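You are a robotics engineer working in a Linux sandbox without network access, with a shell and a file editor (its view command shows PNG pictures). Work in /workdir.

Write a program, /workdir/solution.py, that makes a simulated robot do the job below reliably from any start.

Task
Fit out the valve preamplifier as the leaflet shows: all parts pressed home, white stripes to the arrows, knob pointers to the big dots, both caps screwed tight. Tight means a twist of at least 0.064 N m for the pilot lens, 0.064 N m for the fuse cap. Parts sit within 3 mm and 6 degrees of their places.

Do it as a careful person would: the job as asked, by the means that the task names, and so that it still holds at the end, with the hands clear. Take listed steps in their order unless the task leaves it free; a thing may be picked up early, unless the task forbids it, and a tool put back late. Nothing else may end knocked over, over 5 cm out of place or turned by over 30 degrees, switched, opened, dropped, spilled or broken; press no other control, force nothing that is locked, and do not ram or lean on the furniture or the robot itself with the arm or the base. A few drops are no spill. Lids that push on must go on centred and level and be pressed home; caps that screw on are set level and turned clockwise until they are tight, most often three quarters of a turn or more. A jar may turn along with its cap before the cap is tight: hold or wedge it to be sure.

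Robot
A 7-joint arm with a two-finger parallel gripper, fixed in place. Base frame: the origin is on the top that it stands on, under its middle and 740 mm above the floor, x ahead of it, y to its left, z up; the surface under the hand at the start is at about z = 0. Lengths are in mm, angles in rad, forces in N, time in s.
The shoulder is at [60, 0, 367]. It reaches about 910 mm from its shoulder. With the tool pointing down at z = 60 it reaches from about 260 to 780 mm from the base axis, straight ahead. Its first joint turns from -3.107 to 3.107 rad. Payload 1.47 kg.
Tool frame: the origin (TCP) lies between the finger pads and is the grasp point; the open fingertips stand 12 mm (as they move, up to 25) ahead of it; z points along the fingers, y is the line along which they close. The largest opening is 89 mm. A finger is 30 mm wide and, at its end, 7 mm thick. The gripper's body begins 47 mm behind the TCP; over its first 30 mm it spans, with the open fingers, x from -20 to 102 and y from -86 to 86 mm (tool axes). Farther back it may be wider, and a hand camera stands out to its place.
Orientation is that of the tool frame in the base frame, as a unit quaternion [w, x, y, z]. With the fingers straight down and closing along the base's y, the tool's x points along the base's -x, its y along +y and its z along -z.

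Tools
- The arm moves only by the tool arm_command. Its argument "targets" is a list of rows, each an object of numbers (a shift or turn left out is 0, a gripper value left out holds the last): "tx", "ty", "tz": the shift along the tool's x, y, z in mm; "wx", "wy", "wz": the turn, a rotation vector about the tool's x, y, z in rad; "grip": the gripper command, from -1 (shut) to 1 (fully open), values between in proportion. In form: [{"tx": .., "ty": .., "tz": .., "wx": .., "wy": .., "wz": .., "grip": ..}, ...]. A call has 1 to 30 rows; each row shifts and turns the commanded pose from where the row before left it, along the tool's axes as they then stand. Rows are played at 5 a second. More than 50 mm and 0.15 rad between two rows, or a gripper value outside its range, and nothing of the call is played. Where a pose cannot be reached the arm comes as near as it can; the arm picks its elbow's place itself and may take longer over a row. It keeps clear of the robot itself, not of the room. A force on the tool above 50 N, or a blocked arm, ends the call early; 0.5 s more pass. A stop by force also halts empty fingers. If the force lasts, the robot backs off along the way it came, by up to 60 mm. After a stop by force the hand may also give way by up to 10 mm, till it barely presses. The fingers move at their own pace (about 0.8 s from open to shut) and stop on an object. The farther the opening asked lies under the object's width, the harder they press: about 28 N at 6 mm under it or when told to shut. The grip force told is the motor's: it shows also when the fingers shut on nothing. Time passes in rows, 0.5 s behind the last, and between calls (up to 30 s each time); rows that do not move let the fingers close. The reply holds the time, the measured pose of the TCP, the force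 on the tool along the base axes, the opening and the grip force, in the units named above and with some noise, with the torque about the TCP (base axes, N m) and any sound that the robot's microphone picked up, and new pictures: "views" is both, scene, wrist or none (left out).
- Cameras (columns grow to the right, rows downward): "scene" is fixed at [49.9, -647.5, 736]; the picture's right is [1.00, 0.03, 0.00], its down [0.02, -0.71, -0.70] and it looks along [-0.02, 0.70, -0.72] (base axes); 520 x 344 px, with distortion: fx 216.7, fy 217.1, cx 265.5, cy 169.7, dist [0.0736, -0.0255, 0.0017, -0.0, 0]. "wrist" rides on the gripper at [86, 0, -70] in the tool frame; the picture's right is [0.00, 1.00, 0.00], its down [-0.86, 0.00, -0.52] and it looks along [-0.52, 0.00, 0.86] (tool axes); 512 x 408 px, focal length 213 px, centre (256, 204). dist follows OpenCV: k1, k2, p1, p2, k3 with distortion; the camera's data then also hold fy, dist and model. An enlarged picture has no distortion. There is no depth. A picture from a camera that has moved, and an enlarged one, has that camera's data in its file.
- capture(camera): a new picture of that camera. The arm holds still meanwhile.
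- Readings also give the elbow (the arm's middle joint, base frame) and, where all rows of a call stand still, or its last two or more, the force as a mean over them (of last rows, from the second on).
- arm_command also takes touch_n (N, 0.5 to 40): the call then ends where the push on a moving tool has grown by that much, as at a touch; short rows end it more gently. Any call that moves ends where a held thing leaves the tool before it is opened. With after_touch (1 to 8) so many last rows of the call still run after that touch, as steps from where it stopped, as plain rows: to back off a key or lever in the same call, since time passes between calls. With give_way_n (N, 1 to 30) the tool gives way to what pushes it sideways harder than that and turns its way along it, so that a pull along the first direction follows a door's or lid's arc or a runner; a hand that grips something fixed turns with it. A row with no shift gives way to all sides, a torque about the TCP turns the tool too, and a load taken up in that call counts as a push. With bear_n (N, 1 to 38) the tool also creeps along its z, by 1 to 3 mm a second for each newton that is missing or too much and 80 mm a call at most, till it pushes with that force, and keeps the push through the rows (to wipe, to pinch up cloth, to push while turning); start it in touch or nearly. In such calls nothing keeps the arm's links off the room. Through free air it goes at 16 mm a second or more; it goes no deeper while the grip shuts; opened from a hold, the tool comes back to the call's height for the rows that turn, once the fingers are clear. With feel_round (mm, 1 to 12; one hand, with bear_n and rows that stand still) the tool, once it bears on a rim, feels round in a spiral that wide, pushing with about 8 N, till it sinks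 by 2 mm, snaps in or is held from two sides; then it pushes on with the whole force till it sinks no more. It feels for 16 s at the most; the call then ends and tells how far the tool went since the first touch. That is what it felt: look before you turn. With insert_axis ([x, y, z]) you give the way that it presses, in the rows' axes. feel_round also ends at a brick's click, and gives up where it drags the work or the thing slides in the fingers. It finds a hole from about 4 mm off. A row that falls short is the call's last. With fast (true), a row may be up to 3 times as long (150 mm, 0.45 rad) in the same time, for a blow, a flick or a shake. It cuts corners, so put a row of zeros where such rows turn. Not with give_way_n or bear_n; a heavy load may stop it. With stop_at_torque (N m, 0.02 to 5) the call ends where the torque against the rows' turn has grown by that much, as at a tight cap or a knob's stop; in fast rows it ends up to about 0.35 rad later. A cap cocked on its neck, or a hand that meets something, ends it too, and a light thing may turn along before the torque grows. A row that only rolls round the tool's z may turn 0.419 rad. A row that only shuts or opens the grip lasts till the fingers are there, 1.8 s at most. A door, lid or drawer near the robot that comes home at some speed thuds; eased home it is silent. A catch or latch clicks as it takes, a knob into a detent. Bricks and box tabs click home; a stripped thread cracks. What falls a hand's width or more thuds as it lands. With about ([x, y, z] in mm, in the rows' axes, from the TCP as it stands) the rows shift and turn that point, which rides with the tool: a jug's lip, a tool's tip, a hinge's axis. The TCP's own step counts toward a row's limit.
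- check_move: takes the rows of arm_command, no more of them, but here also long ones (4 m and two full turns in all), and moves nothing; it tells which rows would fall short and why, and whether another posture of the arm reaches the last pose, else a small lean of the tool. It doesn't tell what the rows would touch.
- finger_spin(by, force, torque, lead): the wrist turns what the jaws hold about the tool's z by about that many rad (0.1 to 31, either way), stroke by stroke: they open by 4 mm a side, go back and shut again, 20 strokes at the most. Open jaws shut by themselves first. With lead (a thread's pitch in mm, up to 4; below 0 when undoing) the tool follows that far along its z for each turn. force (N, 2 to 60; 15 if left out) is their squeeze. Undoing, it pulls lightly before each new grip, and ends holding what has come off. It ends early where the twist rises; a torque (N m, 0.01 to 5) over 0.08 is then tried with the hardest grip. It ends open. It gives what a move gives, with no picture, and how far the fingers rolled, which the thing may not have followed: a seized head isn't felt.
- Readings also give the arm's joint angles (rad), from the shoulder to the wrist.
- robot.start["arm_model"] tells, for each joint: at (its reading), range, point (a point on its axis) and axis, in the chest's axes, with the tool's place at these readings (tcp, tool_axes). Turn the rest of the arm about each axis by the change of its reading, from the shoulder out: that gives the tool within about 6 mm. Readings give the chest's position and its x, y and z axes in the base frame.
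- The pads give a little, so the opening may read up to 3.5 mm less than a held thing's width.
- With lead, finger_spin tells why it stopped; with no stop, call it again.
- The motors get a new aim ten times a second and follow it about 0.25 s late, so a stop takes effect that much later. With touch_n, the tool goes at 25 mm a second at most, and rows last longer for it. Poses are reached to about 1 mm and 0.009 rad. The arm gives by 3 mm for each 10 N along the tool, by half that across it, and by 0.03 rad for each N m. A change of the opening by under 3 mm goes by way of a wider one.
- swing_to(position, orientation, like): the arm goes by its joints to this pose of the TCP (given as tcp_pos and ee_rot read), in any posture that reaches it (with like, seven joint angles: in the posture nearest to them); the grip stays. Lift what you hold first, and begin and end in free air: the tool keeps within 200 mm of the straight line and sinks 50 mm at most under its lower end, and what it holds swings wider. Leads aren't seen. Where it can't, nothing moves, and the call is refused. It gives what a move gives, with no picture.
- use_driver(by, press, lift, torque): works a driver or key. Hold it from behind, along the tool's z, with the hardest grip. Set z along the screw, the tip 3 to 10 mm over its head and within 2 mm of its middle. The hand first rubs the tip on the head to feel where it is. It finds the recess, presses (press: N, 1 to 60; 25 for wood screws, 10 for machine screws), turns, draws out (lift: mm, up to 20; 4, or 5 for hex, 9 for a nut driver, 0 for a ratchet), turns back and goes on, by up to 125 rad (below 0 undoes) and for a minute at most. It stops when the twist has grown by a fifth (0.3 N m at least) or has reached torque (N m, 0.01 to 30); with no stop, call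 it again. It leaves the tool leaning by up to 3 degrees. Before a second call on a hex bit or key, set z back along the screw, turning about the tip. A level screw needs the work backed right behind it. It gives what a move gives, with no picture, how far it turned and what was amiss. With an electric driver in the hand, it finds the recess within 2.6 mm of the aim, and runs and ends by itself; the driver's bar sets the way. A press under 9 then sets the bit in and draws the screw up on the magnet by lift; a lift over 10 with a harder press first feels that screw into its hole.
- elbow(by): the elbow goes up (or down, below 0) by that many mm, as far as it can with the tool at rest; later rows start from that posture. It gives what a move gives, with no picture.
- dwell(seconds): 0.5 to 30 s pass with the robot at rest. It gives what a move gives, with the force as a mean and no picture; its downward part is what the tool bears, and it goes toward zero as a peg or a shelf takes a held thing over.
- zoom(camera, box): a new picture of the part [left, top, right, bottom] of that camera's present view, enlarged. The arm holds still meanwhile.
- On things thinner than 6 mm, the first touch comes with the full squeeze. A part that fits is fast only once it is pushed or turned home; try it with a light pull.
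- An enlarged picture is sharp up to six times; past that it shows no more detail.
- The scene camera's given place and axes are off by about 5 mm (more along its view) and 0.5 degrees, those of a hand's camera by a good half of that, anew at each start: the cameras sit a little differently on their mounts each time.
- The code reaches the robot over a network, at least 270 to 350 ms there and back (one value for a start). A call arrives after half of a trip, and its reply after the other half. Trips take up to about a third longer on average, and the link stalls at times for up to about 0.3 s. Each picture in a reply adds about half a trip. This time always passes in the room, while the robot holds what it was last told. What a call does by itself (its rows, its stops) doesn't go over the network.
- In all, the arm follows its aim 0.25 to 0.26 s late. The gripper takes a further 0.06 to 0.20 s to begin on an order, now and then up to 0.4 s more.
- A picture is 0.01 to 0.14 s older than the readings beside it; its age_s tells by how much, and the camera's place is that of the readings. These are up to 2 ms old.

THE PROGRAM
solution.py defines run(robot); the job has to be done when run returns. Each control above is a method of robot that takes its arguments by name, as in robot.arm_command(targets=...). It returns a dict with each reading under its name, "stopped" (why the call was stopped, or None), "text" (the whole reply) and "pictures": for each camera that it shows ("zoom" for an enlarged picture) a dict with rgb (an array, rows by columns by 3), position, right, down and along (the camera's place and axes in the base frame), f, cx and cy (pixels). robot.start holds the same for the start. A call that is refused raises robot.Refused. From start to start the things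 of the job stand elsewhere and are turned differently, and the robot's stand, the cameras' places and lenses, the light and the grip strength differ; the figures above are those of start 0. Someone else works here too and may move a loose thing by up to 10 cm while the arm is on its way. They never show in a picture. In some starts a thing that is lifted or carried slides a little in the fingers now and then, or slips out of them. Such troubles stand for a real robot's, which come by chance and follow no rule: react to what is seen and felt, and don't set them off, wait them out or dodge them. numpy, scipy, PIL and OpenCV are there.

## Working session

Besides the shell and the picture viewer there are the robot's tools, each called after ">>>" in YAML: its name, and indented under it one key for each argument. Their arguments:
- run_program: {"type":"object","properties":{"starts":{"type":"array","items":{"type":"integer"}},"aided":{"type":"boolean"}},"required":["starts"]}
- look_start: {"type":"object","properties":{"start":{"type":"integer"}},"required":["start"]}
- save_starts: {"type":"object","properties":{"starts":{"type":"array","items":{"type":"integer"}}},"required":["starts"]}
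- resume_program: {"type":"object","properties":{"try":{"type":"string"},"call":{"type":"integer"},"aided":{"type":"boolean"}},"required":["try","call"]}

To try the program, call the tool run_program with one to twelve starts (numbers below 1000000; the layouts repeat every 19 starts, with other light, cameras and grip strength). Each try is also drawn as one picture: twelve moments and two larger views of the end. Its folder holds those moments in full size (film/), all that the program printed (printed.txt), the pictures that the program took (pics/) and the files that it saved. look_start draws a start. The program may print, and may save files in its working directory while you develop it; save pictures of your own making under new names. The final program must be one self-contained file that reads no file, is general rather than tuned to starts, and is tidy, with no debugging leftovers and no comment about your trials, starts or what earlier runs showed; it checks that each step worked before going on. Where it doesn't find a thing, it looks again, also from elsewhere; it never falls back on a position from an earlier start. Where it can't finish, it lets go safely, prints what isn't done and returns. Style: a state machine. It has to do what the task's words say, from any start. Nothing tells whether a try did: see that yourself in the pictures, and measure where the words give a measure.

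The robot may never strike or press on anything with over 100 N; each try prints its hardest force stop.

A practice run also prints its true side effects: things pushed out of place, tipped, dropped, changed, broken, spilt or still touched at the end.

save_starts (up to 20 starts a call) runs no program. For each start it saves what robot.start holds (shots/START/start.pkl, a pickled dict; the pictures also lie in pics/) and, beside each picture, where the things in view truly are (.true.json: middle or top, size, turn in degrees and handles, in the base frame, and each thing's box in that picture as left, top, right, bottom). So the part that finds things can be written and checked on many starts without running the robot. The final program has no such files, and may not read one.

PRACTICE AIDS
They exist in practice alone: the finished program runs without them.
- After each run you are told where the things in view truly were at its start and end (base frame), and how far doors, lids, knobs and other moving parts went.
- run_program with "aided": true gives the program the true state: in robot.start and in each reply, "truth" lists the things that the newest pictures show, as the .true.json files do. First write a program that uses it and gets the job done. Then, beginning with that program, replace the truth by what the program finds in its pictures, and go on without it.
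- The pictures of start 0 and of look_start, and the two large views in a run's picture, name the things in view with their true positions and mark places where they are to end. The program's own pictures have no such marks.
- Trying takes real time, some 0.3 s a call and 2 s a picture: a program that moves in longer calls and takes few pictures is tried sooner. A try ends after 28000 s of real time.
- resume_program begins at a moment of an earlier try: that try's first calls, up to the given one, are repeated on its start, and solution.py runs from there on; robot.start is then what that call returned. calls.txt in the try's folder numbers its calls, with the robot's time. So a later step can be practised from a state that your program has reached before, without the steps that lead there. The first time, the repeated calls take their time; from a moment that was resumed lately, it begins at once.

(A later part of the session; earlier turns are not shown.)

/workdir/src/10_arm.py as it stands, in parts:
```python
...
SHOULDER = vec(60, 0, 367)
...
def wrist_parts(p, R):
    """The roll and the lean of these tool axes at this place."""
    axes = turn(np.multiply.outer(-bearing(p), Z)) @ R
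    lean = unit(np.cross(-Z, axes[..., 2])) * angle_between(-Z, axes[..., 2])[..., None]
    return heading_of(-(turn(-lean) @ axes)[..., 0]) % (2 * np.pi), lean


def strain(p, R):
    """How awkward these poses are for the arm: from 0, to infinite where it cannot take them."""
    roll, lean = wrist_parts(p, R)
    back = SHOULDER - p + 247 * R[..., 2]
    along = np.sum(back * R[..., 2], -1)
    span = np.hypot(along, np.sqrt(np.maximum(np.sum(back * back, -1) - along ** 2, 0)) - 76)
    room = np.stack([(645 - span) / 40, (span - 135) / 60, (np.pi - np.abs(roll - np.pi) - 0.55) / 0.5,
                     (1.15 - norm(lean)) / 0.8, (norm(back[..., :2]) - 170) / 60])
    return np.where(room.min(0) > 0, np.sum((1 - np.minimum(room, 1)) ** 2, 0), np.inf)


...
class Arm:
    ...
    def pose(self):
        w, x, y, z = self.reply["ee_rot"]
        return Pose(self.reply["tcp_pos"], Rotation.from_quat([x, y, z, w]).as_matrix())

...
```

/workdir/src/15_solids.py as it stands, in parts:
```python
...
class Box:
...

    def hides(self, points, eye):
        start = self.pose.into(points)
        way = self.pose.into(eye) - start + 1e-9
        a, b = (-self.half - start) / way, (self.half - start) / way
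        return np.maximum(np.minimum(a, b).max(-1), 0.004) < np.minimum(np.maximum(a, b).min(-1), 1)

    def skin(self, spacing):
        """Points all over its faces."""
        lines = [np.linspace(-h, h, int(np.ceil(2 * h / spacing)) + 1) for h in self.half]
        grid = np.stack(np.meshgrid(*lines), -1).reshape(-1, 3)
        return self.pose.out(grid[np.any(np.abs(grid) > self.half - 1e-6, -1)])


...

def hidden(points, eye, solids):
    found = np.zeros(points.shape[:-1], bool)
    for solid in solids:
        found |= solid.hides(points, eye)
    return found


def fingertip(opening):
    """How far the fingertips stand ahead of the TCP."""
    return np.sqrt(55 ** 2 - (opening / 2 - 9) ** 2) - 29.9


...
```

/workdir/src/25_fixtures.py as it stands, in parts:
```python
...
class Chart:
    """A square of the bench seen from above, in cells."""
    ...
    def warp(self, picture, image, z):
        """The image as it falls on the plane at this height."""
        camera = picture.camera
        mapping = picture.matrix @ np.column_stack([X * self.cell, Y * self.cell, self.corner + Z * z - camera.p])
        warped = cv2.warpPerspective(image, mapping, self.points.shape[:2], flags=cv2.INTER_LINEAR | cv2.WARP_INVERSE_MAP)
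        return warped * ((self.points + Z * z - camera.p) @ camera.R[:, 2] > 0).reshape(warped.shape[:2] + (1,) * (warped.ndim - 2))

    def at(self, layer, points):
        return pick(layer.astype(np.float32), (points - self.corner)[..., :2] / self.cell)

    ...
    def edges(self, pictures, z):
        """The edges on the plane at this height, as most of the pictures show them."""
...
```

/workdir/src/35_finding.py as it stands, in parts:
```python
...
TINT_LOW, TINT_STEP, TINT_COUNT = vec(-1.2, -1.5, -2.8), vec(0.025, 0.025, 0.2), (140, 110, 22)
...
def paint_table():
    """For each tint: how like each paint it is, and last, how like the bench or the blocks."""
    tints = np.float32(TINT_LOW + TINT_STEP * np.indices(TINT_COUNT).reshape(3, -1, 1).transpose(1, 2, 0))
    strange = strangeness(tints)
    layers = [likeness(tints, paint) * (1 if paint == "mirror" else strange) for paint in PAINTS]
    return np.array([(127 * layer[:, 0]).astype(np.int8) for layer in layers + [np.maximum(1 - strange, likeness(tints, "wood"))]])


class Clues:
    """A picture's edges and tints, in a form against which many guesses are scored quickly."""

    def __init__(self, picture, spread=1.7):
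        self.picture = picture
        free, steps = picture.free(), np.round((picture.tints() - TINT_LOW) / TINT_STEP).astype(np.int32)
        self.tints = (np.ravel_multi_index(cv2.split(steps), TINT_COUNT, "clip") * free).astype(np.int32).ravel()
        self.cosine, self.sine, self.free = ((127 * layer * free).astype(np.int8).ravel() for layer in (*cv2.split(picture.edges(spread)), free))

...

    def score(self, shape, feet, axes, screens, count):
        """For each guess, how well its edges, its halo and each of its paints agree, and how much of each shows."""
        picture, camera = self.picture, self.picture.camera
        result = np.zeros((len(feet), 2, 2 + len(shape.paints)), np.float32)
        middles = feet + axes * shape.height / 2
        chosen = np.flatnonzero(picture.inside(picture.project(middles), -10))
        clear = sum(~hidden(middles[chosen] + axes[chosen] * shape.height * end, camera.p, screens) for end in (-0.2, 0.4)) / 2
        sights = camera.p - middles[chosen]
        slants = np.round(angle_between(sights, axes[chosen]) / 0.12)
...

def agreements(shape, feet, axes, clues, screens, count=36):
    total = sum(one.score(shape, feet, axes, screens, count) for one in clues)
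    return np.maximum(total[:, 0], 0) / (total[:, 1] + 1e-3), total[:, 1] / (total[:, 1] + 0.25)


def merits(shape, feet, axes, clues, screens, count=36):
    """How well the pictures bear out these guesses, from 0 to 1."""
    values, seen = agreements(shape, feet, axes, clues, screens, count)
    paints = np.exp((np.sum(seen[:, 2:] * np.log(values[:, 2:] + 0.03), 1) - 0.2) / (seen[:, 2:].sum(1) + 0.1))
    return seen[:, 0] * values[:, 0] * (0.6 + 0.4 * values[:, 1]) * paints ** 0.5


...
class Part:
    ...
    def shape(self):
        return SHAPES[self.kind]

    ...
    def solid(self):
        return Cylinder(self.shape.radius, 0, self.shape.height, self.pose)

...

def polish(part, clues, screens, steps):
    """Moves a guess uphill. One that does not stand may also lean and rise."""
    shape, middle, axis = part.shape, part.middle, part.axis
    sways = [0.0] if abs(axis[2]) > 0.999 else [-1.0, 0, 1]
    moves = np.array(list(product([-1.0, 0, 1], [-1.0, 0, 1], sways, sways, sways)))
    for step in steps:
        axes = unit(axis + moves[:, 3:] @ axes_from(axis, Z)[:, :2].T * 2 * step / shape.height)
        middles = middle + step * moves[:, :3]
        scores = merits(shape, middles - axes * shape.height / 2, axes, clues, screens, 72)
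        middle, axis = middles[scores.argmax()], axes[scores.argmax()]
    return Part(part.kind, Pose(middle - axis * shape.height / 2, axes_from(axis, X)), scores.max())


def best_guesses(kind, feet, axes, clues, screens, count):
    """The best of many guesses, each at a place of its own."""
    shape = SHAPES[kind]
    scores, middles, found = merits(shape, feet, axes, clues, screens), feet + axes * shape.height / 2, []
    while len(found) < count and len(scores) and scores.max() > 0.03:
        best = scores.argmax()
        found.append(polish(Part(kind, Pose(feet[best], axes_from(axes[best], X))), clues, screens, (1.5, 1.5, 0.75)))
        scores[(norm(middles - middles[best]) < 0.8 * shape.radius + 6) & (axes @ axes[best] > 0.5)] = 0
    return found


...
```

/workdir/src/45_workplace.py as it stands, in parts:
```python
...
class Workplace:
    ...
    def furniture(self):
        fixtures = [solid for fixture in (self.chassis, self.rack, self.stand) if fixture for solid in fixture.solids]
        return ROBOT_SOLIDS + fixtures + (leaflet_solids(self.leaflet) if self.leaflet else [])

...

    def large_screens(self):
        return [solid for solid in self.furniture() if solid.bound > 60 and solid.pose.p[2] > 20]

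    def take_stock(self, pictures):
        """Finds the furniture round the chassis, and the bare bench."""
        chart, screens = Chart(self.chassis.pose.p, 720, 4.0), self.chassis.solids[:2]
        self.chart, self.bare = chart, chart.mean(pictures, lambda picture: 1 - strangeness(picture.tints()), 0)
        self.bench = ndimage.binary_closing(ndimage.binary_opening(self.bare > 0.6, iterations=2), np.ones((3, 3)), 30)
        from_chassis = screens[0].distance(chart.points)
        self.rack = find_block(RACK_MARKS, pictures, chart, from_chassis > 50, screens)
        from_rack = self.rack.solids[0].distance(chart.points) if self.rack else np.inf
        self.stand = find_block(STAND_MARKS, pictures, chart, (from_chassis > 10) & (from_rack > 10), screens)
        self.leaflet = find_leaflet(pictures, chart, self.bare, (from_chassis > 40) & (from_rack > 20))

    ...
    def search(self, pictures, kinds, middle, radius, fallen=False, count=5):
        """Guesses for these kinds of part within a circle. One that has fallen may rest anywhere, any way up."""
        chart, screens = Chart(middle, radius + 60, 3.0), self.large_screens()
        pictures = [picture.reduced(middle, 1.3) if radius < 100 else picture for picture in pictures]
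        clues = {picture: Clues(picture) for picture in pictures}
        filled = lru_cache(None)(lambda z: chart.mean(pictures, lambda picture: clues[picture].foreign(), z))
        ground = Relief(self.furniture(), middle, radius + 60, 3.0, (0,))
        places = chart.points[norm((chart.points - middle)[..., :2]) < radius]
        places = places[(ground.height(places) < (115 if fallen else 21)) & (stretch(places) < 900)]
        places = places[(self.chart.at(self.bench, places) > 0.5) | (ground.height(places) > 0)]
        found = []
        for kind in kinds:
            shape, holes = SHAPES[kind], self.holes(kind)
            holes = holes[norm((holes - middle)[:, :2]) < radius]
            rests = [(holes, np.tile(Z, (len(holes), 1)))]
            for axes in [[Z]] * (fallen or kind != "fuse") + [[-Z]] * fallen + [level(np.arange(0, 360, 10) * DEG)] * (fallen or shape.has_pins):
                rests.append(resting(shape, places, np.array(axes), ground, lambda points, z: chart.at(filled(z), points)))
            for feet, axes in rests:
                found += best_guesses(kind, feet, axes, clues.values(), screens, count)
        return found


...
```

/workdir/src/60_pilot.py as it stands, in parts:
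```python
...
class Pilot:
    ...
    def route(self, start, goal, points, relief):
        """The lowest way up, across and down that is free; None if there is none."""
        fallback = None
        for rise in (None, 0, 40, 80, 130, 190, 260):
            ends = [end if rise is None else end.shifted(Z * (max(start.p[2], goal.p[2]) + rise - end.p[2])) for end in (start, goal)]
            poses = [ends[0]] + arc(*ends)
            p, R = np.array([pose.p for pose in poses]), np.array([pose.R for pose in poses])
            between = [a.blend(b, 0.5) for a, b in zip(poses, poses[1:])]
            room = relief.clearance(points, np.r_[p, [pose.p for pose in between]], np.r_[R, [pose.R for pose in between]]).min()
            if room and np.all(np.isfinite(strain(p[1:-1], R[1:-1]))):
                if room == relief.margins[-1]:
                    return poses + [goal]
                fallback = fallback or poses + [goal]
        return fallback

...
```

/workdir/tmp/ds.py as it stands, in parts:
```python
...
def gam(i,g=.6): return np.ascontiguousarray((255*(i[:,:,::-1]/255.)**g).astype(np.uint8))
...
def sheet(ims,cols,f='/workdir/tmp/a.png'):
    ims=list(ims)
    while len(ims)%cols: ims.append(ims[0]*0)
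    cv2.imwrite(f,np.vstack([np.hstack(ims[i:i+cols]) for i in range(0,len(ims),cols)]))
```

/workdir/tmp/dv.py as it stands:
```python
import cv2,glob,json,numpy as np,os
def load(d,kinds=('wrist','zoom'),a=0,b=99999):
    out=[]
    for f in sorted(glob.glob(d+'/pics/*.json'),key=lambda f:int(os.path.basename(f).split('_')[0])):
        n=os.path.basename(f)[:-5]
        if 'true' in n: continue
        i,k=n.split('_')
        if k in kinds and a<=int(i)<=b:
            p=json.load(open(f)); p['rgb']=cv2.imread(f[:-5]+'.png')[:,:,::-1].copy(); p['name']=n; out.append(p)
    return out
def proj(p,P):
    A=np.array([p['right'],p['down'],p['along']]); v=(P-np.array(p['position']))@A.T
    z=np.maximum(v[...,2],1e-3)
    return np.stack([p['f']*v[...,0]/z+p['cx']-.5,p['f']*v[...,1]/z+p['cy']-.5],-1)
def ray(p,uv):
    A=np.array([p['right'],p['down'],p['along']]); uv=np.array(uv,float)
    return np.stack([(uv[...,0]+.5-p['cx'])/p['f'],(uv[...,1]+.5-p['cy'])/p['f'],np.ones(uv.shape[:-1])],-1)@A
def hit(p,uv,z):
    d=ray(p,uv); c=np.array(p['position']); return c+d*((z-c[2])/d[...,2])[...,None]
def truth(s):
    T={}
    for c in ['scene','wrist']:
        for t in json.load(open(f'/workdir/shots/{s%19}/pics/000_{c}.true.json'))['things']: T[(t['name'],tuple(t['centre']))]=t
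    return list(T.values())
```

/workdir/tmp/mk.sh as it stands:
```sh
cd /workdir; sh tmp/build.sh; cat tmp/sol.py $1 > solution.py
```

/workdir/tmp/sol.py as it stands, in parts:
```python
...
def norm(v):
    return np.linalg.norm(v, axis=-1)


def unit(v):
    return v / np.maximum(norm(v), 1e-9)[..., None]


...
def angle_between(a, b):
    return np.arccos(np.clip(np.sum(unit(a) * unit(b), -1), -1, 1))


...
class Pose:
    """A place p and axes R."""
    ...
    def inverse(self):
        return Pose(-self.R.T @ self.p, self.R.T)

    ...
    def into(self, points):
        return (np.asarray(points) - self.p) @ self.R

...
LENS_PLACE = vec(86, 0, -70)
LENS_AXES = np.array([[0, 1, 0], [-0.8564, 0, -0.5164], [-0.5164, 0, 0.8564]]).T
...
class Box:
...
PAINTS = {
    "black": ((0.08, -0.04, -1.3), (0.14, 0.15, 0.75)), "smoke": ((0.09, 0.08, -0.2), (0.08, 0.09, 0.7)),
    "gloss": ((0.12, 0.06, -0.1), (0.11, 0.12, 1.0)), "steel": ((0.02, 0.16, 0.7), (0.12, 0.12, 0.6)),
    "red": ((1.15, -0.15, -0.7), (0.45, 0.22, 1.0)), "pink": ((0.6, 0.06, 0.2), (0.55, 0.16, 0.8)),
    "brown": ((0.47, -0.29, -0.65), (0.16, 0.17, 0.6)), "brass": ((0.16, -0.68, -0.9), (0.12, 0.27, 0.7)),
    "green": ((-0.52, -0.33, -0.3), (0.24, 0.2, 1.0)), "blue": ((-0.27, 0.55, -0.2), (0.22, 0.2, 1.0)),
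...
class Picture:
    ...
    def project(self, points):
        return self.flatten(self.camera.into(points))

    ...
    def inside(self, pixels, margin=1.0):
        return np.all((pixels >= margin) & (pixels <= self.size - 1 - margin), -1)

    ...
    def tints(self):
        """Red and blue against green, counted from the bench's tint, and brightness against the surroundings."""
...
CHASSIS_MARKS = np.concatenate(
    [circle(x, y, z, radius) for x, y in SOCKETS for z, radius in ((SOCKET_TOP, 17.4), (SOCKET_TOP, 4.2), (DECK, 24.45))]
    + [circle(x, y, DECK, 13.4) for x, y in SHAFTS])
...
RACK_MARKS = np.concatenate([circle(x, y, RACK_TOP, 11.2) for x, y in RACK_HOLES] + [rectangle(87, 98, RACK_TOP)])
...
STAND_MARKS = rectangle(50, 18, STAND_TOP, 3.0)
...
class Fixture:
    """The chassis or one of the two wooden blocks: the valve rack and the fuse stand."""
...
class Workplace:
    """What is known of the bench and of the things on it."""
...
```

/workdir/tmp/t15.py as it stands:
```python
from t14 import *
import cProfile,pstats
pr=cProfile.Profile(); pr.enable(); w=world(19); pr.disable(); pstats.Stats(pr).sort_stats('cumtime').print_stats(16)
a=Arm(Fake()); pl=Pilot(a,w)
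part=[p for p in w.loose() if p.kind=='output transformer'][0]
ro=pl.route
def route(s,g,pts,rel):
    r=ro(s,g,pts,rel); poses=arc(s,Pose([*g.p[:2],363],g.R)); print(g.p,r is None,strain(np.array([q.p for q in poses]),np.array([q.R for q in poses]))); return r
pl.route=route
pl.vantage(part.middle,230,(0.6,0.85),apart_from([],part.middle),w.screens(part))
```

```bash
cd /workdir && python3 - <<'E'
s=open('src/15_solids.py').read()
a=s.index('    def hides'); b=s.index('    def skin')
s=s[:a]+'''    def entry(self, eye, rays):
        """How many times its length each ray from the eye goes before it enters; infinite where it misses."""
        start, ways = self.pose.into(eye), np.moveaxis(rays @ self.pose.R, -1, 0) + 1e-9
        return first_inside([((-half - at) / way, (half - at) / way) for half, at, way in zip(self.half, start, ways)])

'''+s[b:]
a=s.index('    def hides'); b=s.index('    def skin',a)
s=s[:a]+'''    def entry(self, eye, rays):
        (x, y, z), (dx, dy, dz) = self.pose.into(eye), np.moveaxis(rays @ self.pose.R, -1, 0) + 1e-9
        flat = dx * dx + dy * dy
        nearest = -(x * dx + y * dy) / flat
        half = np.sqrt(np.maximum(nearest ** 2 - (x * x + y * y - (self.radius - 0.3) ** 2) / flat, 0))
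        return first_inside([(nearest - half, nearest + half), ((-self.half - z) / dz, (self.half - z) / dz)])

'''+s[b:]
a=s.index('def hidden'); b=s.index('def fingertip')
s=s[:a]+'''def first_inside(spans):
    first = np.max([np.minimum(*span) for span in spans], 0)
    return np.where((first > 0) & (first < np.min([np.maximum(*span) for span in spans], 0)), first, np.inf)


def first_entry(eye, rays, solids):
    return np.min([solid.entry(eye, rays) for solid in solids] + [np.full(rays.shape[:-1], np.inf)], 0)


def hidden(points, eye, solids):
    return first_entry(eye, points - eye, solids) < 0.996


'''+s[b:]
open('src/15_solids.py','w').write(s)

s=open('src/25_fixtures.py').read()
a=s.index('        warped = cv2.warpPers'); b=s.index('    def at(')
s=s[:a]+'''        return cv2.warpPerspective(image, mapping, self.points.shape[:2], flags=cv2.INTER_LINEAR | cv2.WARP_INVERSE_MAP)

'''+s[b:]
open('src/25_fixtures.py','w').write(s)

s=open('src/35_finding.py').read()
s=s.replace('''    def __init__(self, picture, spread=1.7):
        self.picture = picture
''','''    def __init__(self, picture, screens):
        self.picture = picture
        columns, rows = np.meshgrid(*(np.linspace(0, size - 1, int(size) // 3) for size in picture.size))
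        depths = first_entry(picture.camera.p, np.stack([columns, rows, 1 + 0 * rows], -1) @ np.linalg.inv(picture.matrix).T, screens)
        depths = cv2.resize(np.minimum(depths + 4, 9999).astype(np.int16), picture.size.astype(int), interpolation=cv2.INTER_NEAREST)
''')
s=s.replace('''        self.cosine, self.sine, self.free = ((127 * layer * free).astype(np.int8).ravel() for layer in (*cv2.split(picture.edges(spread)), free))''','''        self.cosine, self.sine = ((127 * layer).astype(np.int8).ravel() for layer in cv2.split(picture.edges(1.7)))
        self.depths = (depths * free).astype(np.int16).ravel()''')
s=s.replace("self.tints = (np.ravel_multi_index(cv2.split(steps), TINT_COUNT, \"clip\") * free).astype(np.int32).ravel()","self.tints = np.ravel_multi_index(cv2.split(steps), TINT_COUNT, \"clip\").astype(np.int32).ravel()")
a=s.index('    def score'); b=s.index('def merits')
s=s[:a]+'''    def tally(self, shape, feet, axes, count, totals):
        """Adds for each guess how well its edges, its halo and each of its paints agree, and how much of each shows."""
        picture, camera, middles = self.picture, self.picture.camera, feet + axes * shape.height / 2
        chosen = np.flatnonzero(picture.inside(picture.project(middles), -10))
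        if not len(chosen):
            return
        sights = camera.p - middles[chosen]
        views = 100 * np.round(angle_between(sights, axes[chosen]) / 0.12) + np.round(np.log(norm(sights)) / 0.5)
        lens = np.array([[1, 0, 0.5], [0, 1, 0.5], [0, 0, 1]]) @ picture.matrix
        across = unit(np.cross(axes[chosen], sights))
        frames = np.float32(np.stack([np.cross(across, axes[chosen]), across, axes[chosen], feet[chosen] - camera.p]) @ lens.T)
        width, height = picture.size.astype(np.int32)
        for view in np.unique(views):
            stencil, shown = shape.stencil(0.12 * (view // 100), np.exp(0.5 * (view % 100)), count)
            layers = np.repeat([-1] + [list(PAINTS).index(shape.paints[k][2]) for k in shown], count // 6)
            starts = np.r_[0, count + np.arange(len(shown) + 1) * (count // 6)]
            sizes, group = np.diff(starts, append=count + len(layers)), np.flatnonzero(views == view)
            for some in np.array_split(group, len(group) // 1500 + 1):
                u, v, depth = frames[:, some].T @ stencil
                u, v = u / depth, v / depth
                du, dv = u[:, :count] - u[:, count:2 * count], v[:, :count] - v[:, count:2 * count]
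                index = np.clip(v[:, count:], 0, height - 1).astype(np.int32) * width + np.clip(u[:, count:], 0, width - 1).astype(np.int32)
                rim, seen = index[:, :count], np.float32(depth[:, count:] < self.depths[index])
                agree = (self.cosine[rim] * (dv * dv - du * du) - self.sine[rim] * (2 * du * dv)) / (du * du + dv * dv + 1e-9)
                values = np.c_[agree, paint_table()[layers, self.tints[index[:, count:]]]] * seen / 127
                sums = np.add.reduceat(np.stack([values, seen], 1), starts, 2) / sizes
                totals[np.ix_(chosen[some], (0, 1), [0, 1] + [k + 2 for k in shown])] += sums * sums[:, 1:, :1]


def agreements(shape, feet, axes, clues, count=36):
    totals = np.zeros((len(feet), 2, 2 + len(shape.paints)), np.float32)
    for one in clues:
        one.tally(shape, feet, axes, count, totals)
    return np.maximum(totals[:, 0], 0) / (totals[:, 1] + 1e-3), totals[:, 1] / (totals[:, 1] + 0.25)


'''+s[b:]
s=s.replace("clues, screens, count=36","clues, count=36").replace("agreements(shape, feet, axes, clues, screens, count)","agreements(shape, feet, axes, clues, count)").replace("def polish(part, clues, screens, steps)","def polish(part, clues, steps)").replace("axes, clues, screens, 72)","axes, clues, 72)").replace("def best_guesses(kind, feet, axes, clues, screens, count)","def best_guesses(kind, feet, axes, clues, count)").replace("merits(shape, feet, axes, clues, screens),","merits(shape, feet, axes, clues),").replace("clues, screens, (1.5, 1.5, 0.75)","clues, (1.5, 1.5, 0.75)")
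open('src/35_finding.py','w').write(s)
s=open('src/45_workplace.py').read()
s=s.replace("Clues(picture)","Clues(picture, screens)").replace("clues.values(), screens, count","clues.values(), count")
s=s.replace("chart, screens = Chart(middle, radius + 60, 3.0), self.large_screens()","chart, screens = Chart(middle, radius + 60, 3.0), [solid for solid in self.furniture() if solid.bound > 50]")
a=s.index('    def large_screens'); b=s.index('    def take_stock')
s=s[:a]+s[b:]
open('src/45_workplace.py','w').write(s)

s=open('src/10_arm.py').read()
a=s.index('def strain'); b=s.index('def arc')
s=s[:a]+'''def stretch_room(p, R):
    """How far the arm is from being stretched out, from being folded up, and its wrist from its base."""
    back = SHOULDER - p + 247 * R[..., 2]
    along = np.sum(back * R[..., 2], -1)
    span = np.hypot(along, np.sqrt(np.maximum(np.sum(back * back, -1) - along ** 2, 0)) - 76)
    return np.stack([645 - span, span - 135, norm(back[..., :2]) - 170])


def strain(p, R):
    """How awkward these poses are for the arm: from 0, to infinite where it cannot take them."""
    roll, lean = wrist_parts(p, R)
    room = np.r_[stretch_room(p, R) / 50, [(np.pi - np.abs(roll - np.pi) - 0.55) / 0.5, (1.15 - norm(lean)) / 0.8]]
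    return np.where(room.min(0) > 0, np.sum((1 - np.minimum(room, 1)) ** 2, 0), np.inf)


'''+s[b:]
open('src/10_arm.py','w').write(s)
s=open('src/60_pilot.py').read()
s=s.replace("np.all(np.isfinite(strain(p[1:-1], R[1:-1])))","stretch_room(p, R).min() > -3")
open('src/60_pilot.py','w').write(s)
E
sh tmp/mk.sh tmp/e5.py; export OMP_NUM_THREADS=1 OPENBLAS_NUM_THREADS=1; python3 tmp/t15.py | cut -c1-170 | grep -v '^$' | head -20
```

```text
19 19 14 40 shd66 shd64 blb64 fup63 reb62 reb62 our60 les57 blb54 shd51 rer46 pre45 bub38 pre33 pre32 poe28 poe26 inr24 fue19
         5289677 function calls (5289645 primitive calls) in 54.704 seconds
   Ordered by: cumulative time
   List reduced from 502 to 16 due to restriction <16>
   ncalls  tottime  percall  cumtime  percall filename:lineno(function)
        1    0.021    0.021   54.705   54.705 /workdir/tmp/t14.py:6(world)
        1    0.020    0.020   40.140   40.140 /workdir/tmp/sol.py:1149(search)
       28    0.094    0.003   28.792    1.028 /workdir/tmp/sol.py:1010(best_guesses)
      286    0.039    0.000   28.436    0.099 /workdir/tmp/sol.py:956(merits)
      286    0.077    0.000   28.353    0.099 /workdir/tmp/sol.py:949(agreements)
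     9724   13.141    0.001   28.270    0.003 /workdir/tmp/sol.py:920(tally)
        1    0.001    0.001   13.700   13.700 /workdir/tmp/sol.py:1132(take_stock)
        2    0.000    0.000    9.489    4.744 /workdir/tmp/sol.py:736(find_block)
       16    1.738    0.109    8.946    0.559 /workdir/tmp/sol.py:1171(resting)
        3    0.164    0.055    6.451    2.150 /workdir/tmp/sol.py:653(best_match)
      600    6.072    0.010    6.072    0.010 {filter2D}
       13    0.209    0.016    6.005    0.462 /workdir/tmp/sol.py:625(mean)
       44    0.000    0.000    5.501    0.125 /workdir/tmp/sol.py:1165(<lambda>)
       86    0.016    0.000    4.143    0.048 /workdir/tmp/sol.py:997(polish)
     8932    0.073    0.000    3.891    0.000 /workdir/tmp/sol.py:829(stencil)
```

>>> run_program:
  starts: [38,43,46,55,53,41]

```text
start 38: the program ran to its end; ended at 480 s after 800 calls; force stops 0; side effects: none; picture: runs/015_start38/film.png
truly, at the start (base frame, mm): preamplifier chassis middle [437.0, 162.0, 56.0], turned 137.0 degrees; short glass valve middle [801.0, 371.0, 15.0], turned -37.0 degrees; short glass valve middle [491.0, 317.0, 15.0], turned 47.0 degrees; short glass valve middle [712.0, 89.0, 39.0], turned 74.0 degrees; tall glass valve middle [854.0, 275.0, 19.0], turned 178.0 degrees; tall glass valve middle [795.0, 200.0, 18.0], turned 0.0 degrees; rectifier glass valve middle [648.0, 70.0, 47.0], turned -49.0 degrees; input transformer middle [741.0, 426.0, 18.0], turned -50.0 degrees; output transformer middle [438.0, 375.0, 35.0], turned 67.0 degrees; valve shield middle [576.0, -30.0, 43.0], turned -89.0 degrees; valve shield middle [309.0, -283.0, 43.0], turned -78.0 degrees; valve shield middle [67.0, -170.0, 43.0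], turned -156.0 degrees; pointer knob middle [413.0, -121.0, 10.0], turned 43.0 degrees; pointer knob middle [327.0, -31.0, 10.0], turned 176.0 degrees; pointer knob middle [335.0, -218.0, 10.0], turned -42.0 degrees; pointer knob middle [421.0, -188.0, 10.0], turned 96.0 degrees
truly, at the end (base frame, mm): preamplifier chassis middle [437.0, 162.0, 56.0], turned 137.0 degrees; short glass valve middle [801.0, 371.0, 15.0], turned -37.0 degrees; short glass valve middle [491.0, 317.0, 15.0], turned 47.0 degrees; short glass valve middle [712.0, 89.0, 39.0], turned 74.0 degrees; tall glass valve middle [854.0, 275.0, 19.0], turned 178.0 degrees; tall glass valve middle [795.0, 200.0, 18.0], turned 0.0 degrees; rectifier glass valve middle [648.0, 70.0, 47.0], turned -49.0 degrees; input transformer middle [741.0, 426.0, 18.0], turned -50.0 degrees; output transformer middle [438.0, 375.0, 35.0], turned 67.0 degrees; valve shield middle [576.0, -30.0, 43.0], turned -89.0 degrees; valve shield middle [309.0, -283.0, 43.0], turned -78.0 degrees; valve shield middle [67.0, -170.0, 43.0], turned -156.0 degrees; pointer knob middle [327.0, -31.0, 10.0], turned 176.0 degrees; pointer knob middle [421.0, -188.0, 10.0], turned 96.0 degrees; valve block middle [668.0, 286.0, 10.0], turned -135.0 degrees; white synthesiser lead middle [761.0, 492.0, 3.0]
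chassis t 58.2 cpu 9
stock t 58.2 cpu 27
search 19 t 58.2 cpu 86
calib t 111.6 cpu 89
[-1.2120e-01  1.1987e+00  2.2710e+00  4.8000e-03 -2.0000e-04 -1.2000e-03] [-1.446e-01 -5.270e-02  1.867e+00  1.400e-03 -4.000e-04 -6.000e-04]
done [2, 2, 2, 2, 2, 2, 2, 2, 2, 2, 2, 1, 1, 1, 1, 1, 1, 1, 1] t 452.7 cpu 142

start 43: the program ran to its end; ended at 326 s after 214 calls; force stops 0; side effects: none; picture: runs/015_start43/film.png
truly, at the start (base frame, mm): preamplifier chassis middle [390.0, -275.0, 56.0], turned 180.0 degrees; short glass valve middle [791.0, -371.0, 39.0], turned 142.0 degrees; short glass valve middle [464.0, -116.0, 39.0], turned -165.0 degrees; short glass valve middle [580.0, -95.0, 39.0], turned -106.0 degrees; tall glass valve middle [636.0, -484.0, 18.0], turned 33.0 degrees; tall glass valve middle [429.0, -449.0, 19.0], turned 83.0 degrees; rectifier glass valve middle [726.0, -490.0, 16.0], turned -108.0 degrees; input transformer middle [383.0, -88.0, 35.0], turned -14.0 degrees; output transformer middle [572.0, -24.0, 35.0], turned -155.0 degrees; valve shield middle [97.0, -516.0, 43.0], turned -69.0 degrees; valve shield middle [108.0, -380.0, 43.0], turned -7.0 degrees; valve shield middle [23.0, -187.0, 43.0], turned -125.0 degrees; pointer knob middle [182.0, -363.0, 10.0], turned -119.0 degrees; pointer knob middle [318.0, -103.0, 10.0], turned -34.0 degrees; pointer knob middle [312.0, -445.0, 10.0], turned 180.0 degrees; pointer knob middle [11.0, -253.0, 10.0], turned -36.0 degrees
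truly, at the end (base frame, mm): preamplifier chassis middle [390.0, -275.0, 56.0], turned 180.0 degrees; short glass valve middle [791.0, -371.0, 39.0], turned 142.0 degrees; short glass valve middle [464.0, -116.0, 39.0], turned -165.0 degrees; short glass valve middle [580.0, -95.0, 39.0], turned -106.0 degrees; tall glass valve middle [636.0, -484.0, 18.0], turned 33.0 degrees; tall glass valve middle [429.0, -449.0, 19.0], turned 83.0 degrees; rectifier glass valve middle [726.0, -490.0, 16.0], turned -108.0 degrees; input transformer middle [383.0, -88.0, 35.0], turned -14.0 degrees; output transformer middle [572.0, -24.0, 35.0], turned -155.0 degrees; valve shield middle [97.0, -516.0, 43.0], turned -69.0 degrees; valve shield middle [108.0, -380.0, 43.0], turned -7.0 degrees; valve shield middle [23.0, -187.0, 43.0], turned -125.0 degrees; pointer knob middle [182.0, -363.0, 10.0], turned -119.0 degrees; pointer knob middle [318.0, -103.0, 10.0], turned -34.0 degrees; pointer knob middle [312.0, -445.0, 10.0], turned 180.0 degrees; pointer knob middle [11.0, -253.0, 10.0], turned -36.0 degrees
chassis t 68.2 cpu 8
stock t 68.2 cpu 22
search 19 t 68.2 cpu 79
calib t 124.5 cpu 81
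[-2.0112e+00 -8.1150e-01  1.0562e+00  4.6000e-03 -1.0000e-03  4.0000e-03] [-2.2216e+00 -1.3703e+00  9.2910e-01  3.2000e-03 -6.0000e-04  4.7000e-03]
done [2, 2, 2, 2, 2, 2, 2, 2, 2, 3, 3, 3, 3, 2, 2, 3, 3, 3, 3] t 324.9 cpu 107

start 46: the program ran to its end; ended at 319 s after 213 calls; force stops 0; side effects: none; picture: runs/015_start46/film.png
truly, at the start (base frame, mm): preamplifier chassis middle [462.0, -146.0, 56.0], turned -135.0 degrees; short glass valve middle [445.0, 183.0, 39.0], turned -122.0 degrees; short glass valve middle [167.0, 209.0, 18.0], turned 54.0 degrees; short glass valve middle [278.0, -98.0, 39.0], turned 118.0 degrees; tall glass valve middle [352.0, 3.0, 19.0], turned 100.0 degrees; tall glass valve middle [209.0, -10.0, 19.0], turned -171.0 degrees; rectifier glass valve middle [249.0, -213.0, 47.0], turned -133.0 degrees; input transformer middle [366.0, 236.0, 35.0], turned 129.0 degrees; output transformer middle [399.0, 43.0, 35.0], turned 146.0 degrees; valve shield middle [796.0, -231.0, 43.0], turned 19.0 degrees; valve shield middle [699.0, -412.0, 43.0], turned 118.0 degrees; valve shield middle [673.0, -146.0, 43.0], turned -10.0 degrees; pointer knob middle [603.0, -195.0, 10.0], turned 124.0 degrees; pointer knob middle [742.0, -194.0, 10.0], turned 81.0 degrees; pointer knob middle [722.0, -94.0, 10.0], turned -123.0 degrees; pointer knob middle [621.0, -267.0, 10.0], turned -112.0 degrees
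truly, at the end (base frame, mm): preamplifier chassis middle [462.0, -146.0, 56.0], turned -135.0 degrees; short glass valve middle [445.0, 183.0, 39.0], turned -122.0 degrees; short glass valve middle [167.0, 209.0, 18.0], turned 54.0 degrees; short glass valve middle [278.0, -98.0, 39.0], turned 118.0 degrees; tall glass valve middle [352.0, 3.0, 19.0], turned 100.0 degrees; tall glass valve middle [209.0, -10.0, 19.0], turned -171.0 degrees; rectifier glass valve middle [249.0, -213.0, 47.0], turned -133.0 degrees; input transformer middle [366.0, 236.0, 35.0], turned 129.0 degrees; output transformer middle [399.0, 43.0, 35.0], turned 146.0 degrees; valve shield middle [796.0, -231.0, 43.0], turned 19.0 degrees; valve shield middle [699.0, -412.0, 43.0], turned 118.0 degrees; valve shield middle [673.0, -146.0, 43.0], turned -10.0 degrees; pointer knob middle [603.0, -195.0, 10.0], turned 124.0 degrees; pointer knob middle [742.0, -194.0, 10.0], turned 81.0 degrees; pointer knob middle [722.0, -94.0, 10.0], turned -123.0 degrees; pointer knob middle [621.0, -267.0, 10.0], turned -112.0 degrees
chassis t 60.0 cpu 8
stock t 60.0 cpu 23
search 19 t 60.0 cpu 101
calib t 115.4 cpu 103
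[-1.7156  0.3965 -1.3286  0.0022  0.0039 -0.0018] [-1.7931e+00 -3.1300e-01 -1.3791e+00  6.0000e-04  4.1000e-03 -1.3000e-03]
done [3, 2, 2, 2, 2, 3, 2, 2, 2, 2, 2, 2, 2, 3, 3, 3, 3, 3, 3] t 317.9 cpu 131

start 55: the program ran to its end; ended at 349 s after 214 calls; force stops 0; side effects: none; picture: runs/015_start55/film.png
truly, at the start (base frame, mm): preamplifier chassis middle [138.0, 377.0, 56.0], turned 13.0 degrees; short glass valve middle [403.0, 704.0, 39.0], turned 67.0 degrees; short glass valve middle [77.0, 561.0, 39.0], turned -102.0 degrees; short glass valve middle [341.0, 567.0, 24.0], turned -160.0 degrees; tall glass valve middle [445.0, 469.0, 19.0], turned -150.0 degrees; tall glass valve middle [267.0, 560.0, 18.0], turned -90.0 degrees; rectifier glass valve middle [483.0, 681.0, 47.0], turned 107.0 degrees; input transformer middle [404.0, 609.0, 35.0], turned -11.0 degrees; output transformer middle [367.0, 479.0, 35.0], turned 102.0 degrees; valve shield middle [434.0, 257.0, 43.0], turned -56.0 degrees; valve shield middle [384.0, 130.0, 43.0], turned -144.0 degrees; valve shield middle [275.0, 72.0, 43.0], turned -143.0 degrees; pointer knob middle [360.0, -25.0, 10.0], turned 173.0 degrees; pointer knob middle [288.0, -20.0, 10.0], turned -51.0 degrees; pointer knob middle [469.0, 121.0, 10.0], turned 135.0 degrees; pointer knob middle [532.0, 90.0, 10.0], turned -8.0 degrees
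truly, at the end (base frame, mm): preamplifier chassis middle [138.0, 377.0, 56.0], turned 13.0 degrees; short glass valve middle [403.0, 704.0, 39.0], turned 67.0 degrees; short glass valve middle [77.0, 561.0, 39.0], turned -102.0 degrees; short glass valve middle [341.0, 567.0, 24.0], turned -160.0 degrees; tall glass valve middle [445.0, 469.0, 19.0], turned -150.0 degrees; tall glass valve middle [267.0, 560.0, 18.0], turned -90.0 degrees; rectifier glass valve middle [483.0, 681.0, 47.0], turned 107.0 degrees; input transformer middle [404.0, 609.0, 35.0], turned -11.0 degrees; output transformer middle [367.0, 479.0, 35.0], turned 102.0 degrees; valve shield middle [434.0, 257.0, 43.0], turned -56.0 degrees; valve shield middle [384.0, 130.0, 43.0], turned -144.0 degrees; valve shield middle [275.0, 72.0, 43.0], turned -143.0 degrees; pointer knob middle [360.0, -25.0, 10.0], turned 173.0 degrees; pointer knob middle [288.0, -20.0, 10.0], turned -51.0 degrees; pointer knob middle [469.0, 121.0, 10.0], turned 135.0 degrees; pointer knob middle [532.0, 90.0, 10.0], turned -8.0 degrees
chassis t 70.1 cpu 9
stock t 70.1 cpu 23
search 19 t 70.1 cpu 80
calib t 126.6 cpu 82
[-5.2340e-01  1.2211e+00  6.4004e+00  3.4000e-03 -7.2000e-03  1.1000e-03] [-3.415e-01  7.776e-01  6.558e+00  2.500e-03 -7.600e-03  1.300e-03]
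done [2, 2, 2, 2, 2, 2, 2, 2, 2, 2, 3, 2, 3, 3, 3, 3, 3, 3, 3] t 348.0 cpu 109

start 53: the program ran to its end; ended at 351 s after 214 calls; force stops 0; side effects: none; picture: runs/015_start53/film.png
truly, at the start (base frame, mm): preamplifier chassis middle [390.0, -275.0, 56.0], turned 180.0 degrees; short glass valve middle [633.0, -18.0, 39.0], turned 127.0 degrees; short glass valve middle [603.0, -122.0, 39.0], turned 116.0 degrees; short glass valve middle [371.0, -70.0, 39.0], turned -172.0 degrees; tall glass valve middle [695.0, -398.0, 19.0], turned -76.0 degrees; tall glass valve middle [448.0, -47.0, 19.0], turned 126.0 degrees; rectifier glass valve middle [702.0, -489.0, 47.0], turned -75.0 degrees; input transformer middle [760.0, -122.0, 35.0], turned -139.0 degrees; output transformer middle [594.0, -426.0, 18.0], turned -3.0 degrees; valve shield middle [-17.0, -386.0, 43.0], turned -177.0 degrees; valve shield middle [59.0, -461.0, 43.0], turned 101.0 degrees; valve shield middle [65.0, -206.0, 43.0], turned -118.0 degrees; pointer knob middle [-14.0, -454.0, 10.0], turned -142.0 degrees; pointer knob middle [186.0, -364.0, 10.0], turned -161.0 degrees; pointer knob middle [151.0, -482.0, 10.0], turned 98.0 degrees; pointer knob middle [402.0, -417.0, 10.0], turned 180.0 degrees
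truly, at the end (base frame, mm): preamplifier chassis middle [390.0, -275.0, 56.0], turned 180.0 degrees; short glass valve middle [633.0, -18.0, 39.0], turned 127.0 degrees; short glass valve middle [603.0, -122.0, 39.0], turned 116.0 degrees; short glass valve middle [371.0, -70.0, 39.0], turned -172.0 degrees; tall glass valve middle [695.0, -398.0, 19.0], turned -76.0 degrees; tall glass valve middle [448.0, -47.0, 19.0], turned 126.0 degrees; rectifier glass valve middle [702.0, -489.0, 47.0], turned -75.0 degrees; input transformer middle [760.0, -122.0, 35.0], turned -139.0 degrees; output transformer middle [594.0, -426.0, 18.0], turned -3.0 degrees; valve shield middle [-17.0, -386.0, 43.0], turned -177.0 degrees; valve shield middle [59.0, -461.0, 43.0], turned 101.0 degrees; valve shield middle [65.0, -206.0, 43.0], turned -118.0 degrees; pointer knob middle [-14.0, -454.0, 10.0], turned -142.0 degrees; pointer knob middle [186.0, -364.0, 10.0], turned -161.0 degrees; pointer knob middle [151.0, -482.0, 10.0], turned 98.0 degrees; pointer knob middle [402.0, -417.0, 10.0], turned 180.0 degrees
chassis t 62.6 cpu 8
stock t 62.6 cpu 22
search 19 t 62.6 cpu 78
calib t 119.7 cpu 80
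[-2.2426e+00  1.8074e+00 -4.1666e+00  1.0000e-04 -5.0000e-03  1.4000e-03] [-1.9521e+00  8.9560e-01 -4.4568e+00 -2.3000e-03 -5.7000e-03  1.4000e-03]
done [2, 2, 2, 2, 2, 2, 2, 2, 2, 2, 3, 3, 3, 2, 3, 3, 3, 3, 3] t 350.5 cpu 108

start 41: the program ran to its end; ended at 343 s after 214 calls; force stops 0; side effects: none; picture: runs/015_start41/film.png
truly, at the start (base frame, mm): preamplifier chassis middle [488.0, -177.0, 56.0], turned 180.0 degrees; cartridge fuse middle [274.0, 33.0, 16.0], turned -7.0 degrees; short glass valve middle [802.0, 8.0, 39.0], turned -166.0 degrees; short glass valve middle [692.0, 94.0, 39.0], turned 151.0 degrees; short glass valve middle [830.0, -249.0, 45.0], turned -17.0 degrees; tall glass valve middle [806.0, -339.0, 19.0], turned 100.0 degrees; tall glass valve middle [502.0, -334.0, 19.0], turned 67.0 degrees; rectifier glass valve middle [877.0, -42.0, 47.0], turned -114.0 degrees; input transformer middle [611.0, -337.0, 35.0], turned 133.0 degrees; output transformer middle [621.0, 75.0, 35.0], turned -109.0 degrees; valve shield middle [222.0, -235.0, 43.0], turned -164.0 degrees; valve shield middle [358.0, -334.0, 43.0], turned -142.0 degrees; valve shield middle [228.0, -465.0, 43.0], turned -89.0 degrees; pointer knob middle [165.0, -77.0, 10.0], turned 57.0 degrees; pointer knob middle [359.0, -23.0, 10.0], turned 63.0 degrees; pointer knob middle [493.0, 49.0, 10.0], turned -137.0 degrees
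truly, at the end (base frame, mm): preamplifier chassis middle [488.0, -177.0, 56.0], turned 180.0 degrees; cartridge fuse middle [274.0, 33.0, 16.0], turned -7.0 degrees; short glass valve middle [802.0, 8.0, 39.0], turned -166.0 degrees; short glass valve middle [692.0, 94.0, 39.0], turned 151.0 degrees; short glass valve middle [830.0, -249.0, 45.0], turned -17.0 degrees; tall glass valve middle [806.0, -339.0, 19.0], turned 100.0 degrees; tall glass valve middle [502.0, -334.0, 19.0], turned 67.0 degrees; rectifier glass valve middle [877.0, -42.0, 47.0], turned -114.0 degrees; input transformer middle [611.0, -337.0, 35.0], turned 133.0 degrees; output transformer middle [621.0, 75.0, 35.0], turned -109.0 degrees; valve shield middle [222.0, -235.0, 43.0], turned -164.0 degrees; valve shield middle [358.0, -334.0, 43.0], turned -142.0 degrees; valve shield middle [228.0, -465.0, 43.0], turned -89.0 degrees; pointer knob middle [165.0, -77.0, 10.0], turned 57.0 degrees; pointer knob middle [359.0, -23.0, 10.0], turned 63.0 degrees; pointer knob middle [493.0, 49.0, 10.0], turned -137.0 degrees
chassis t 64.0 cpu 9
stock t 64.0 cpu 25
search 19 t 64.0 cpu 77
calib t 121.3 cpu 79
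[-9.2700e-02 -1.3820e-01 -4.0658e+00  1.8000e-03  2.4000e-03  7.0000e-04] [-5.1710e-01 -1.1010e-01 -3.8937e+00  1.9000e-03  3.6000e-03  8.0000e-04]
done [2, 2, 2, 2, 2, 2, 2, 3, 2, 3, 3, 3, 2, 3, 3, 2, 3, 3, 2] t 342.6 cpu 105
```

```bash
cd /workdir && awk '{print $3}' runs/015_start38/calls.txt | sort | uniq -c | head; sed -n '1,3p' runs/015_start38/calls.txt | cut -c1-200; grep -n -v -e check_move runs/015_start38/calls.txt | sed -n '88,112p' | cut -c1-150
```

```text
    800 s
1 4.1 s arm_command
2 4.5 s zoom
3 5.0 s zoom
104:104 157.8 s arm_command
105:105 158.1 s zoom
107:107 160.3 s arm_command
108:108 160.6 s zoom
110:110 166.2 s arm_command
111:111 166.5 s zoom
113:113 169.2 s arm_command
114:114 169.5 s zoom
116:116 175.1 s arm_command
117:117 175.4 s zoom
119:119 180.3 s arm_command
120:120 180.7 s zoom
122:122 184.7 s arm_command
123:123 185.0 s zoom
125:125 189.0 s arm_command
126:126 189.3 s zoom
128:128 194.0 s arm_command
129:129 194.4 s zoom
131:131 197.0 s arm_command
132:132 197.4 s zoom
134:134 201.9 s arm_command
135:135 202.2 s zoom
137:137 206.0 s arm_command
138:138 206.3 s zoom
140:140 212.7 s arm_command
```

```bash
cd /workdir && cat >> tmp/ds.py <<'E'
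def unplain(o,L=None):
    if isinstance(o,dict):
        if o.get('cls')=='Lens' and L is not None: return L
        d={k:unplain(v,L) for k,v in o.items() if k!='cls'}
        if 'cls' not in o: return d
        x=globals()[o['cls']].__new__(globals()[o['cls']]); x.__dict__.update(d); return x
    if isinstance(o,list): return [unplain(v,L) for v in o]
    return o
def logof(d):
    o=pickle.load(open(d+'/log.pk','rb')); g=unplain(o,unplain(o['lens'])); w=Workplace(); q=g['place']
    blk=lambda m,p:Fixture(m,lambda at:[Box((-m[:,0].max(),-m[:,1].max(),0),m[:,:3].max(0),at)],p)
    w.chassis=Fixture(CHASSIS_MARKS,chassis_solids,q['chassis']); w.rack=blk(RACK_MARKS,q['rack']); w.stand=blk(STAND_MARKS,q['stand']); w.leaflet=q['leaflet']; w.guesses=q['guesses']; w.bare=q['bare']; w.bench=q['bench']; w.chart=Chart(q['chassis'].p,720,4.0)
    return g,w
E
cat > tmp/t16.py <<'E'
from ds import *
ims=[]
for s in map(int,sys.argv[1:]):
    g,w=logof(f'runs/015_start{s}')
    for part,V in g['looks']:
        if part.shape.has_pins or part.kind in('fuse','bulb'): ims+=[cv2.resize(gam(v.rgb,.8),(205,163),interpolation=cv2.INTER_AREA) for v in V]
sheet(ims,9)
E
python3 tmp/t16.py 55 43
```

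```text
(no output)
```

View /workdir/tmp/a.png

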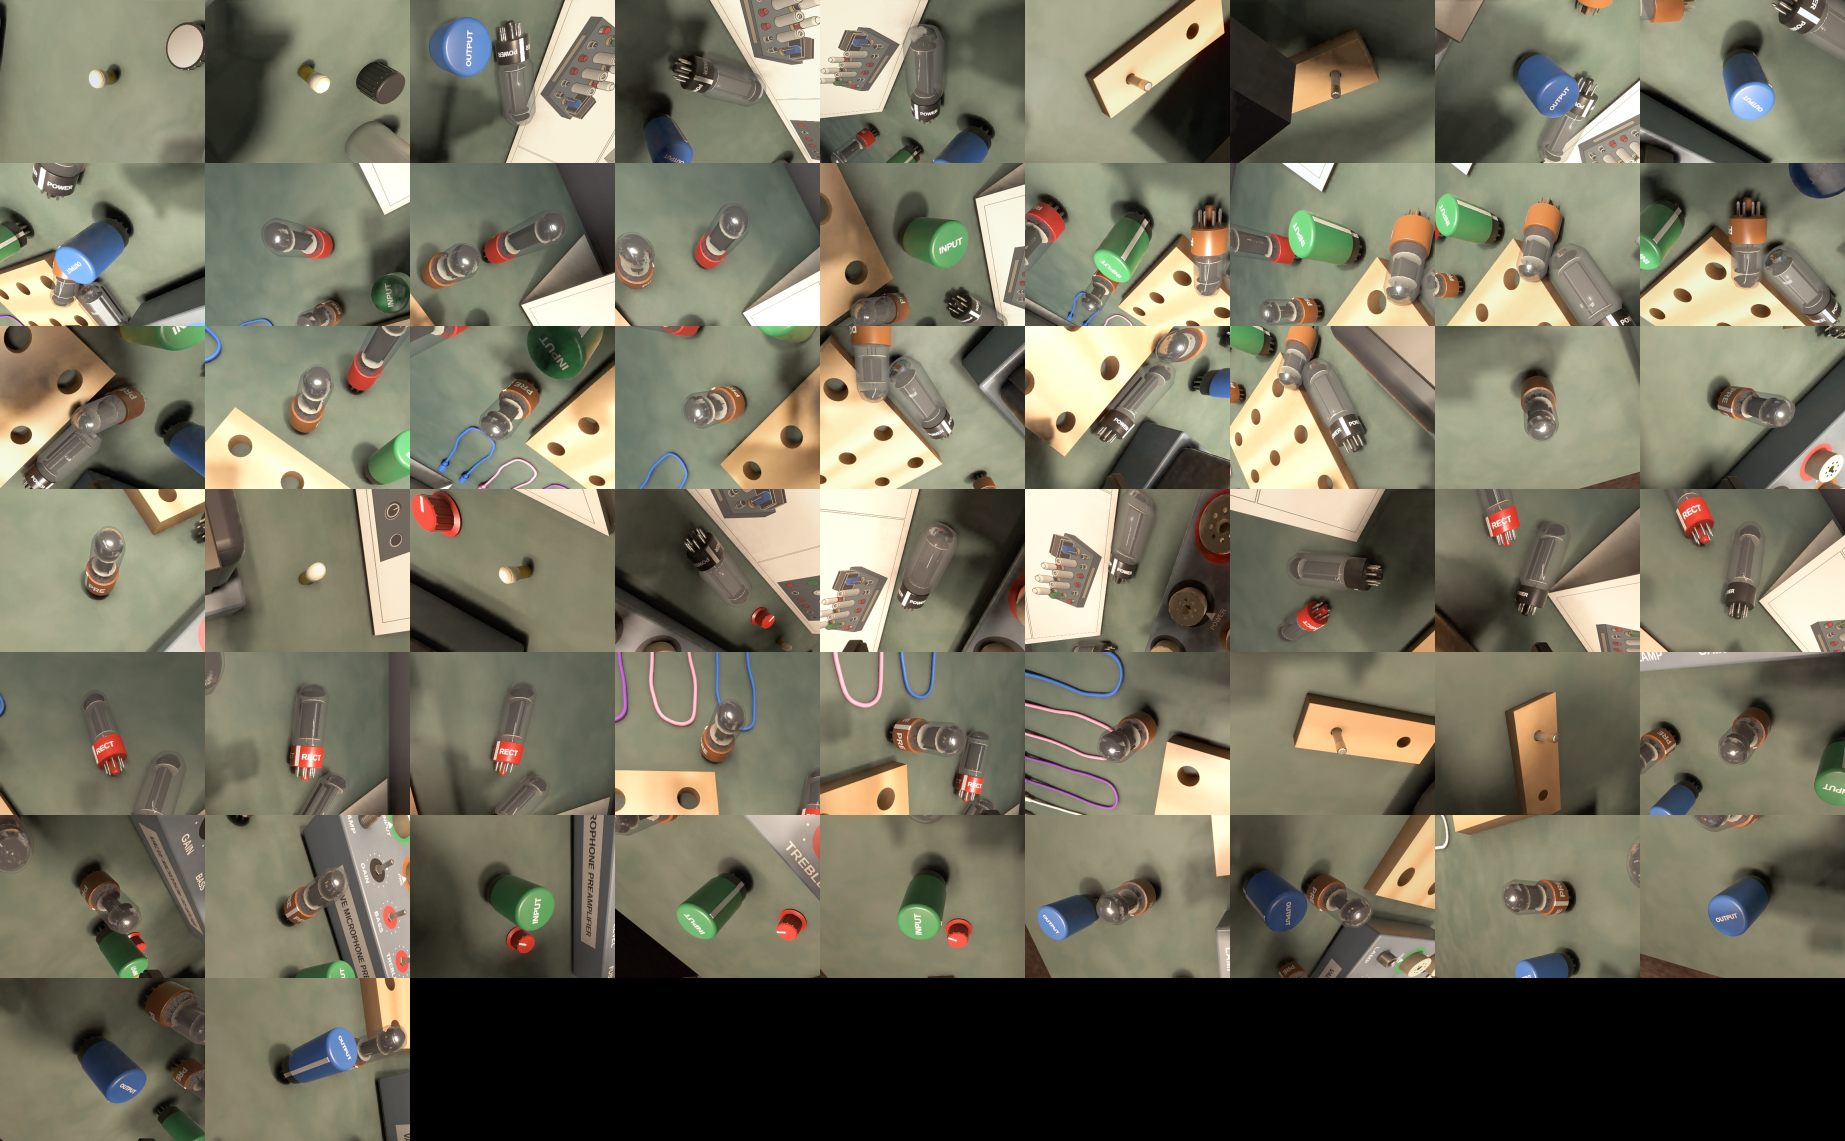

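```bash
cd /workdir && awk '{print $4}' runs/015_start38/calls.txt | uniq -c | awk '{n+=$1; if($1>2) printf "%s@%d ", $1, n-$1}'; echo; python3 - <<'E'
import sys; sys.path.insert(0,'tmp')
from ds import *
g,w=logof('runs/015_start38')
for part,V in g['looks'][9:]:
    for v in V:
        t=v.told@Pose(LENS_PLACE,LENS_AXES).inverse(); r,l=wrist_parts(t.p,t.R); print(part.kind,t.p.round(),np.degrees(r).round(),l,stretch_room(t.p,t.R).round())
E
```

```text
73@144 76@219 88@297 89@387 92@478 78@572 74@652 72@728 
shield [436. -65. 117.] 160.0 [ 0.09 -0.7   0.  ] [447.  63.  54.]
shield [563.  78. 154.] 167.0 [-0.35  0.07  0.  ] [186. 324. 364.]
fuse [226.  26. 149.] 171.0 [-0.13  0.33  0.  ] [462.  48.  80.]
fuse [245. -69. 149.] 65.0 [ 0.34  0.12 -0.  ] [477.  33.  70.]
rectifier [564. 115. 164.] 66.0 [-0.2  -0.29  0.  ] [269. 241. 280.]
pre valve [624. 130. 156.] 67.0 [-0.2  -0.29  0.  ] [207. 303. 341.]
power valve [688. 207. 134.] 69.0 [-0.04 -0.7   0.  ] [192. 318. 331.]
power valve [732. 215. 178.] 73.0 [ 0.01 -0.7   0.  ] [154. 356. 376.]
pre valve [710. 277. 179.] 76.0 [ 0.05 -0.7   0.  ] [153. 357. 378.]
input transformer [639. 336. 181.] 74.0 [ 0.03 -0.7   0.  ] [191. 319. 340.]
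pre valve [506. 291. 159.] 75.0 [ 0.19 -0.3   0.  ] [256. 254. 292.]
output transformer [437. 347. 180.] 74.0 [ 0.19 -0.29  0.  ] [274. 236. 274.]
```

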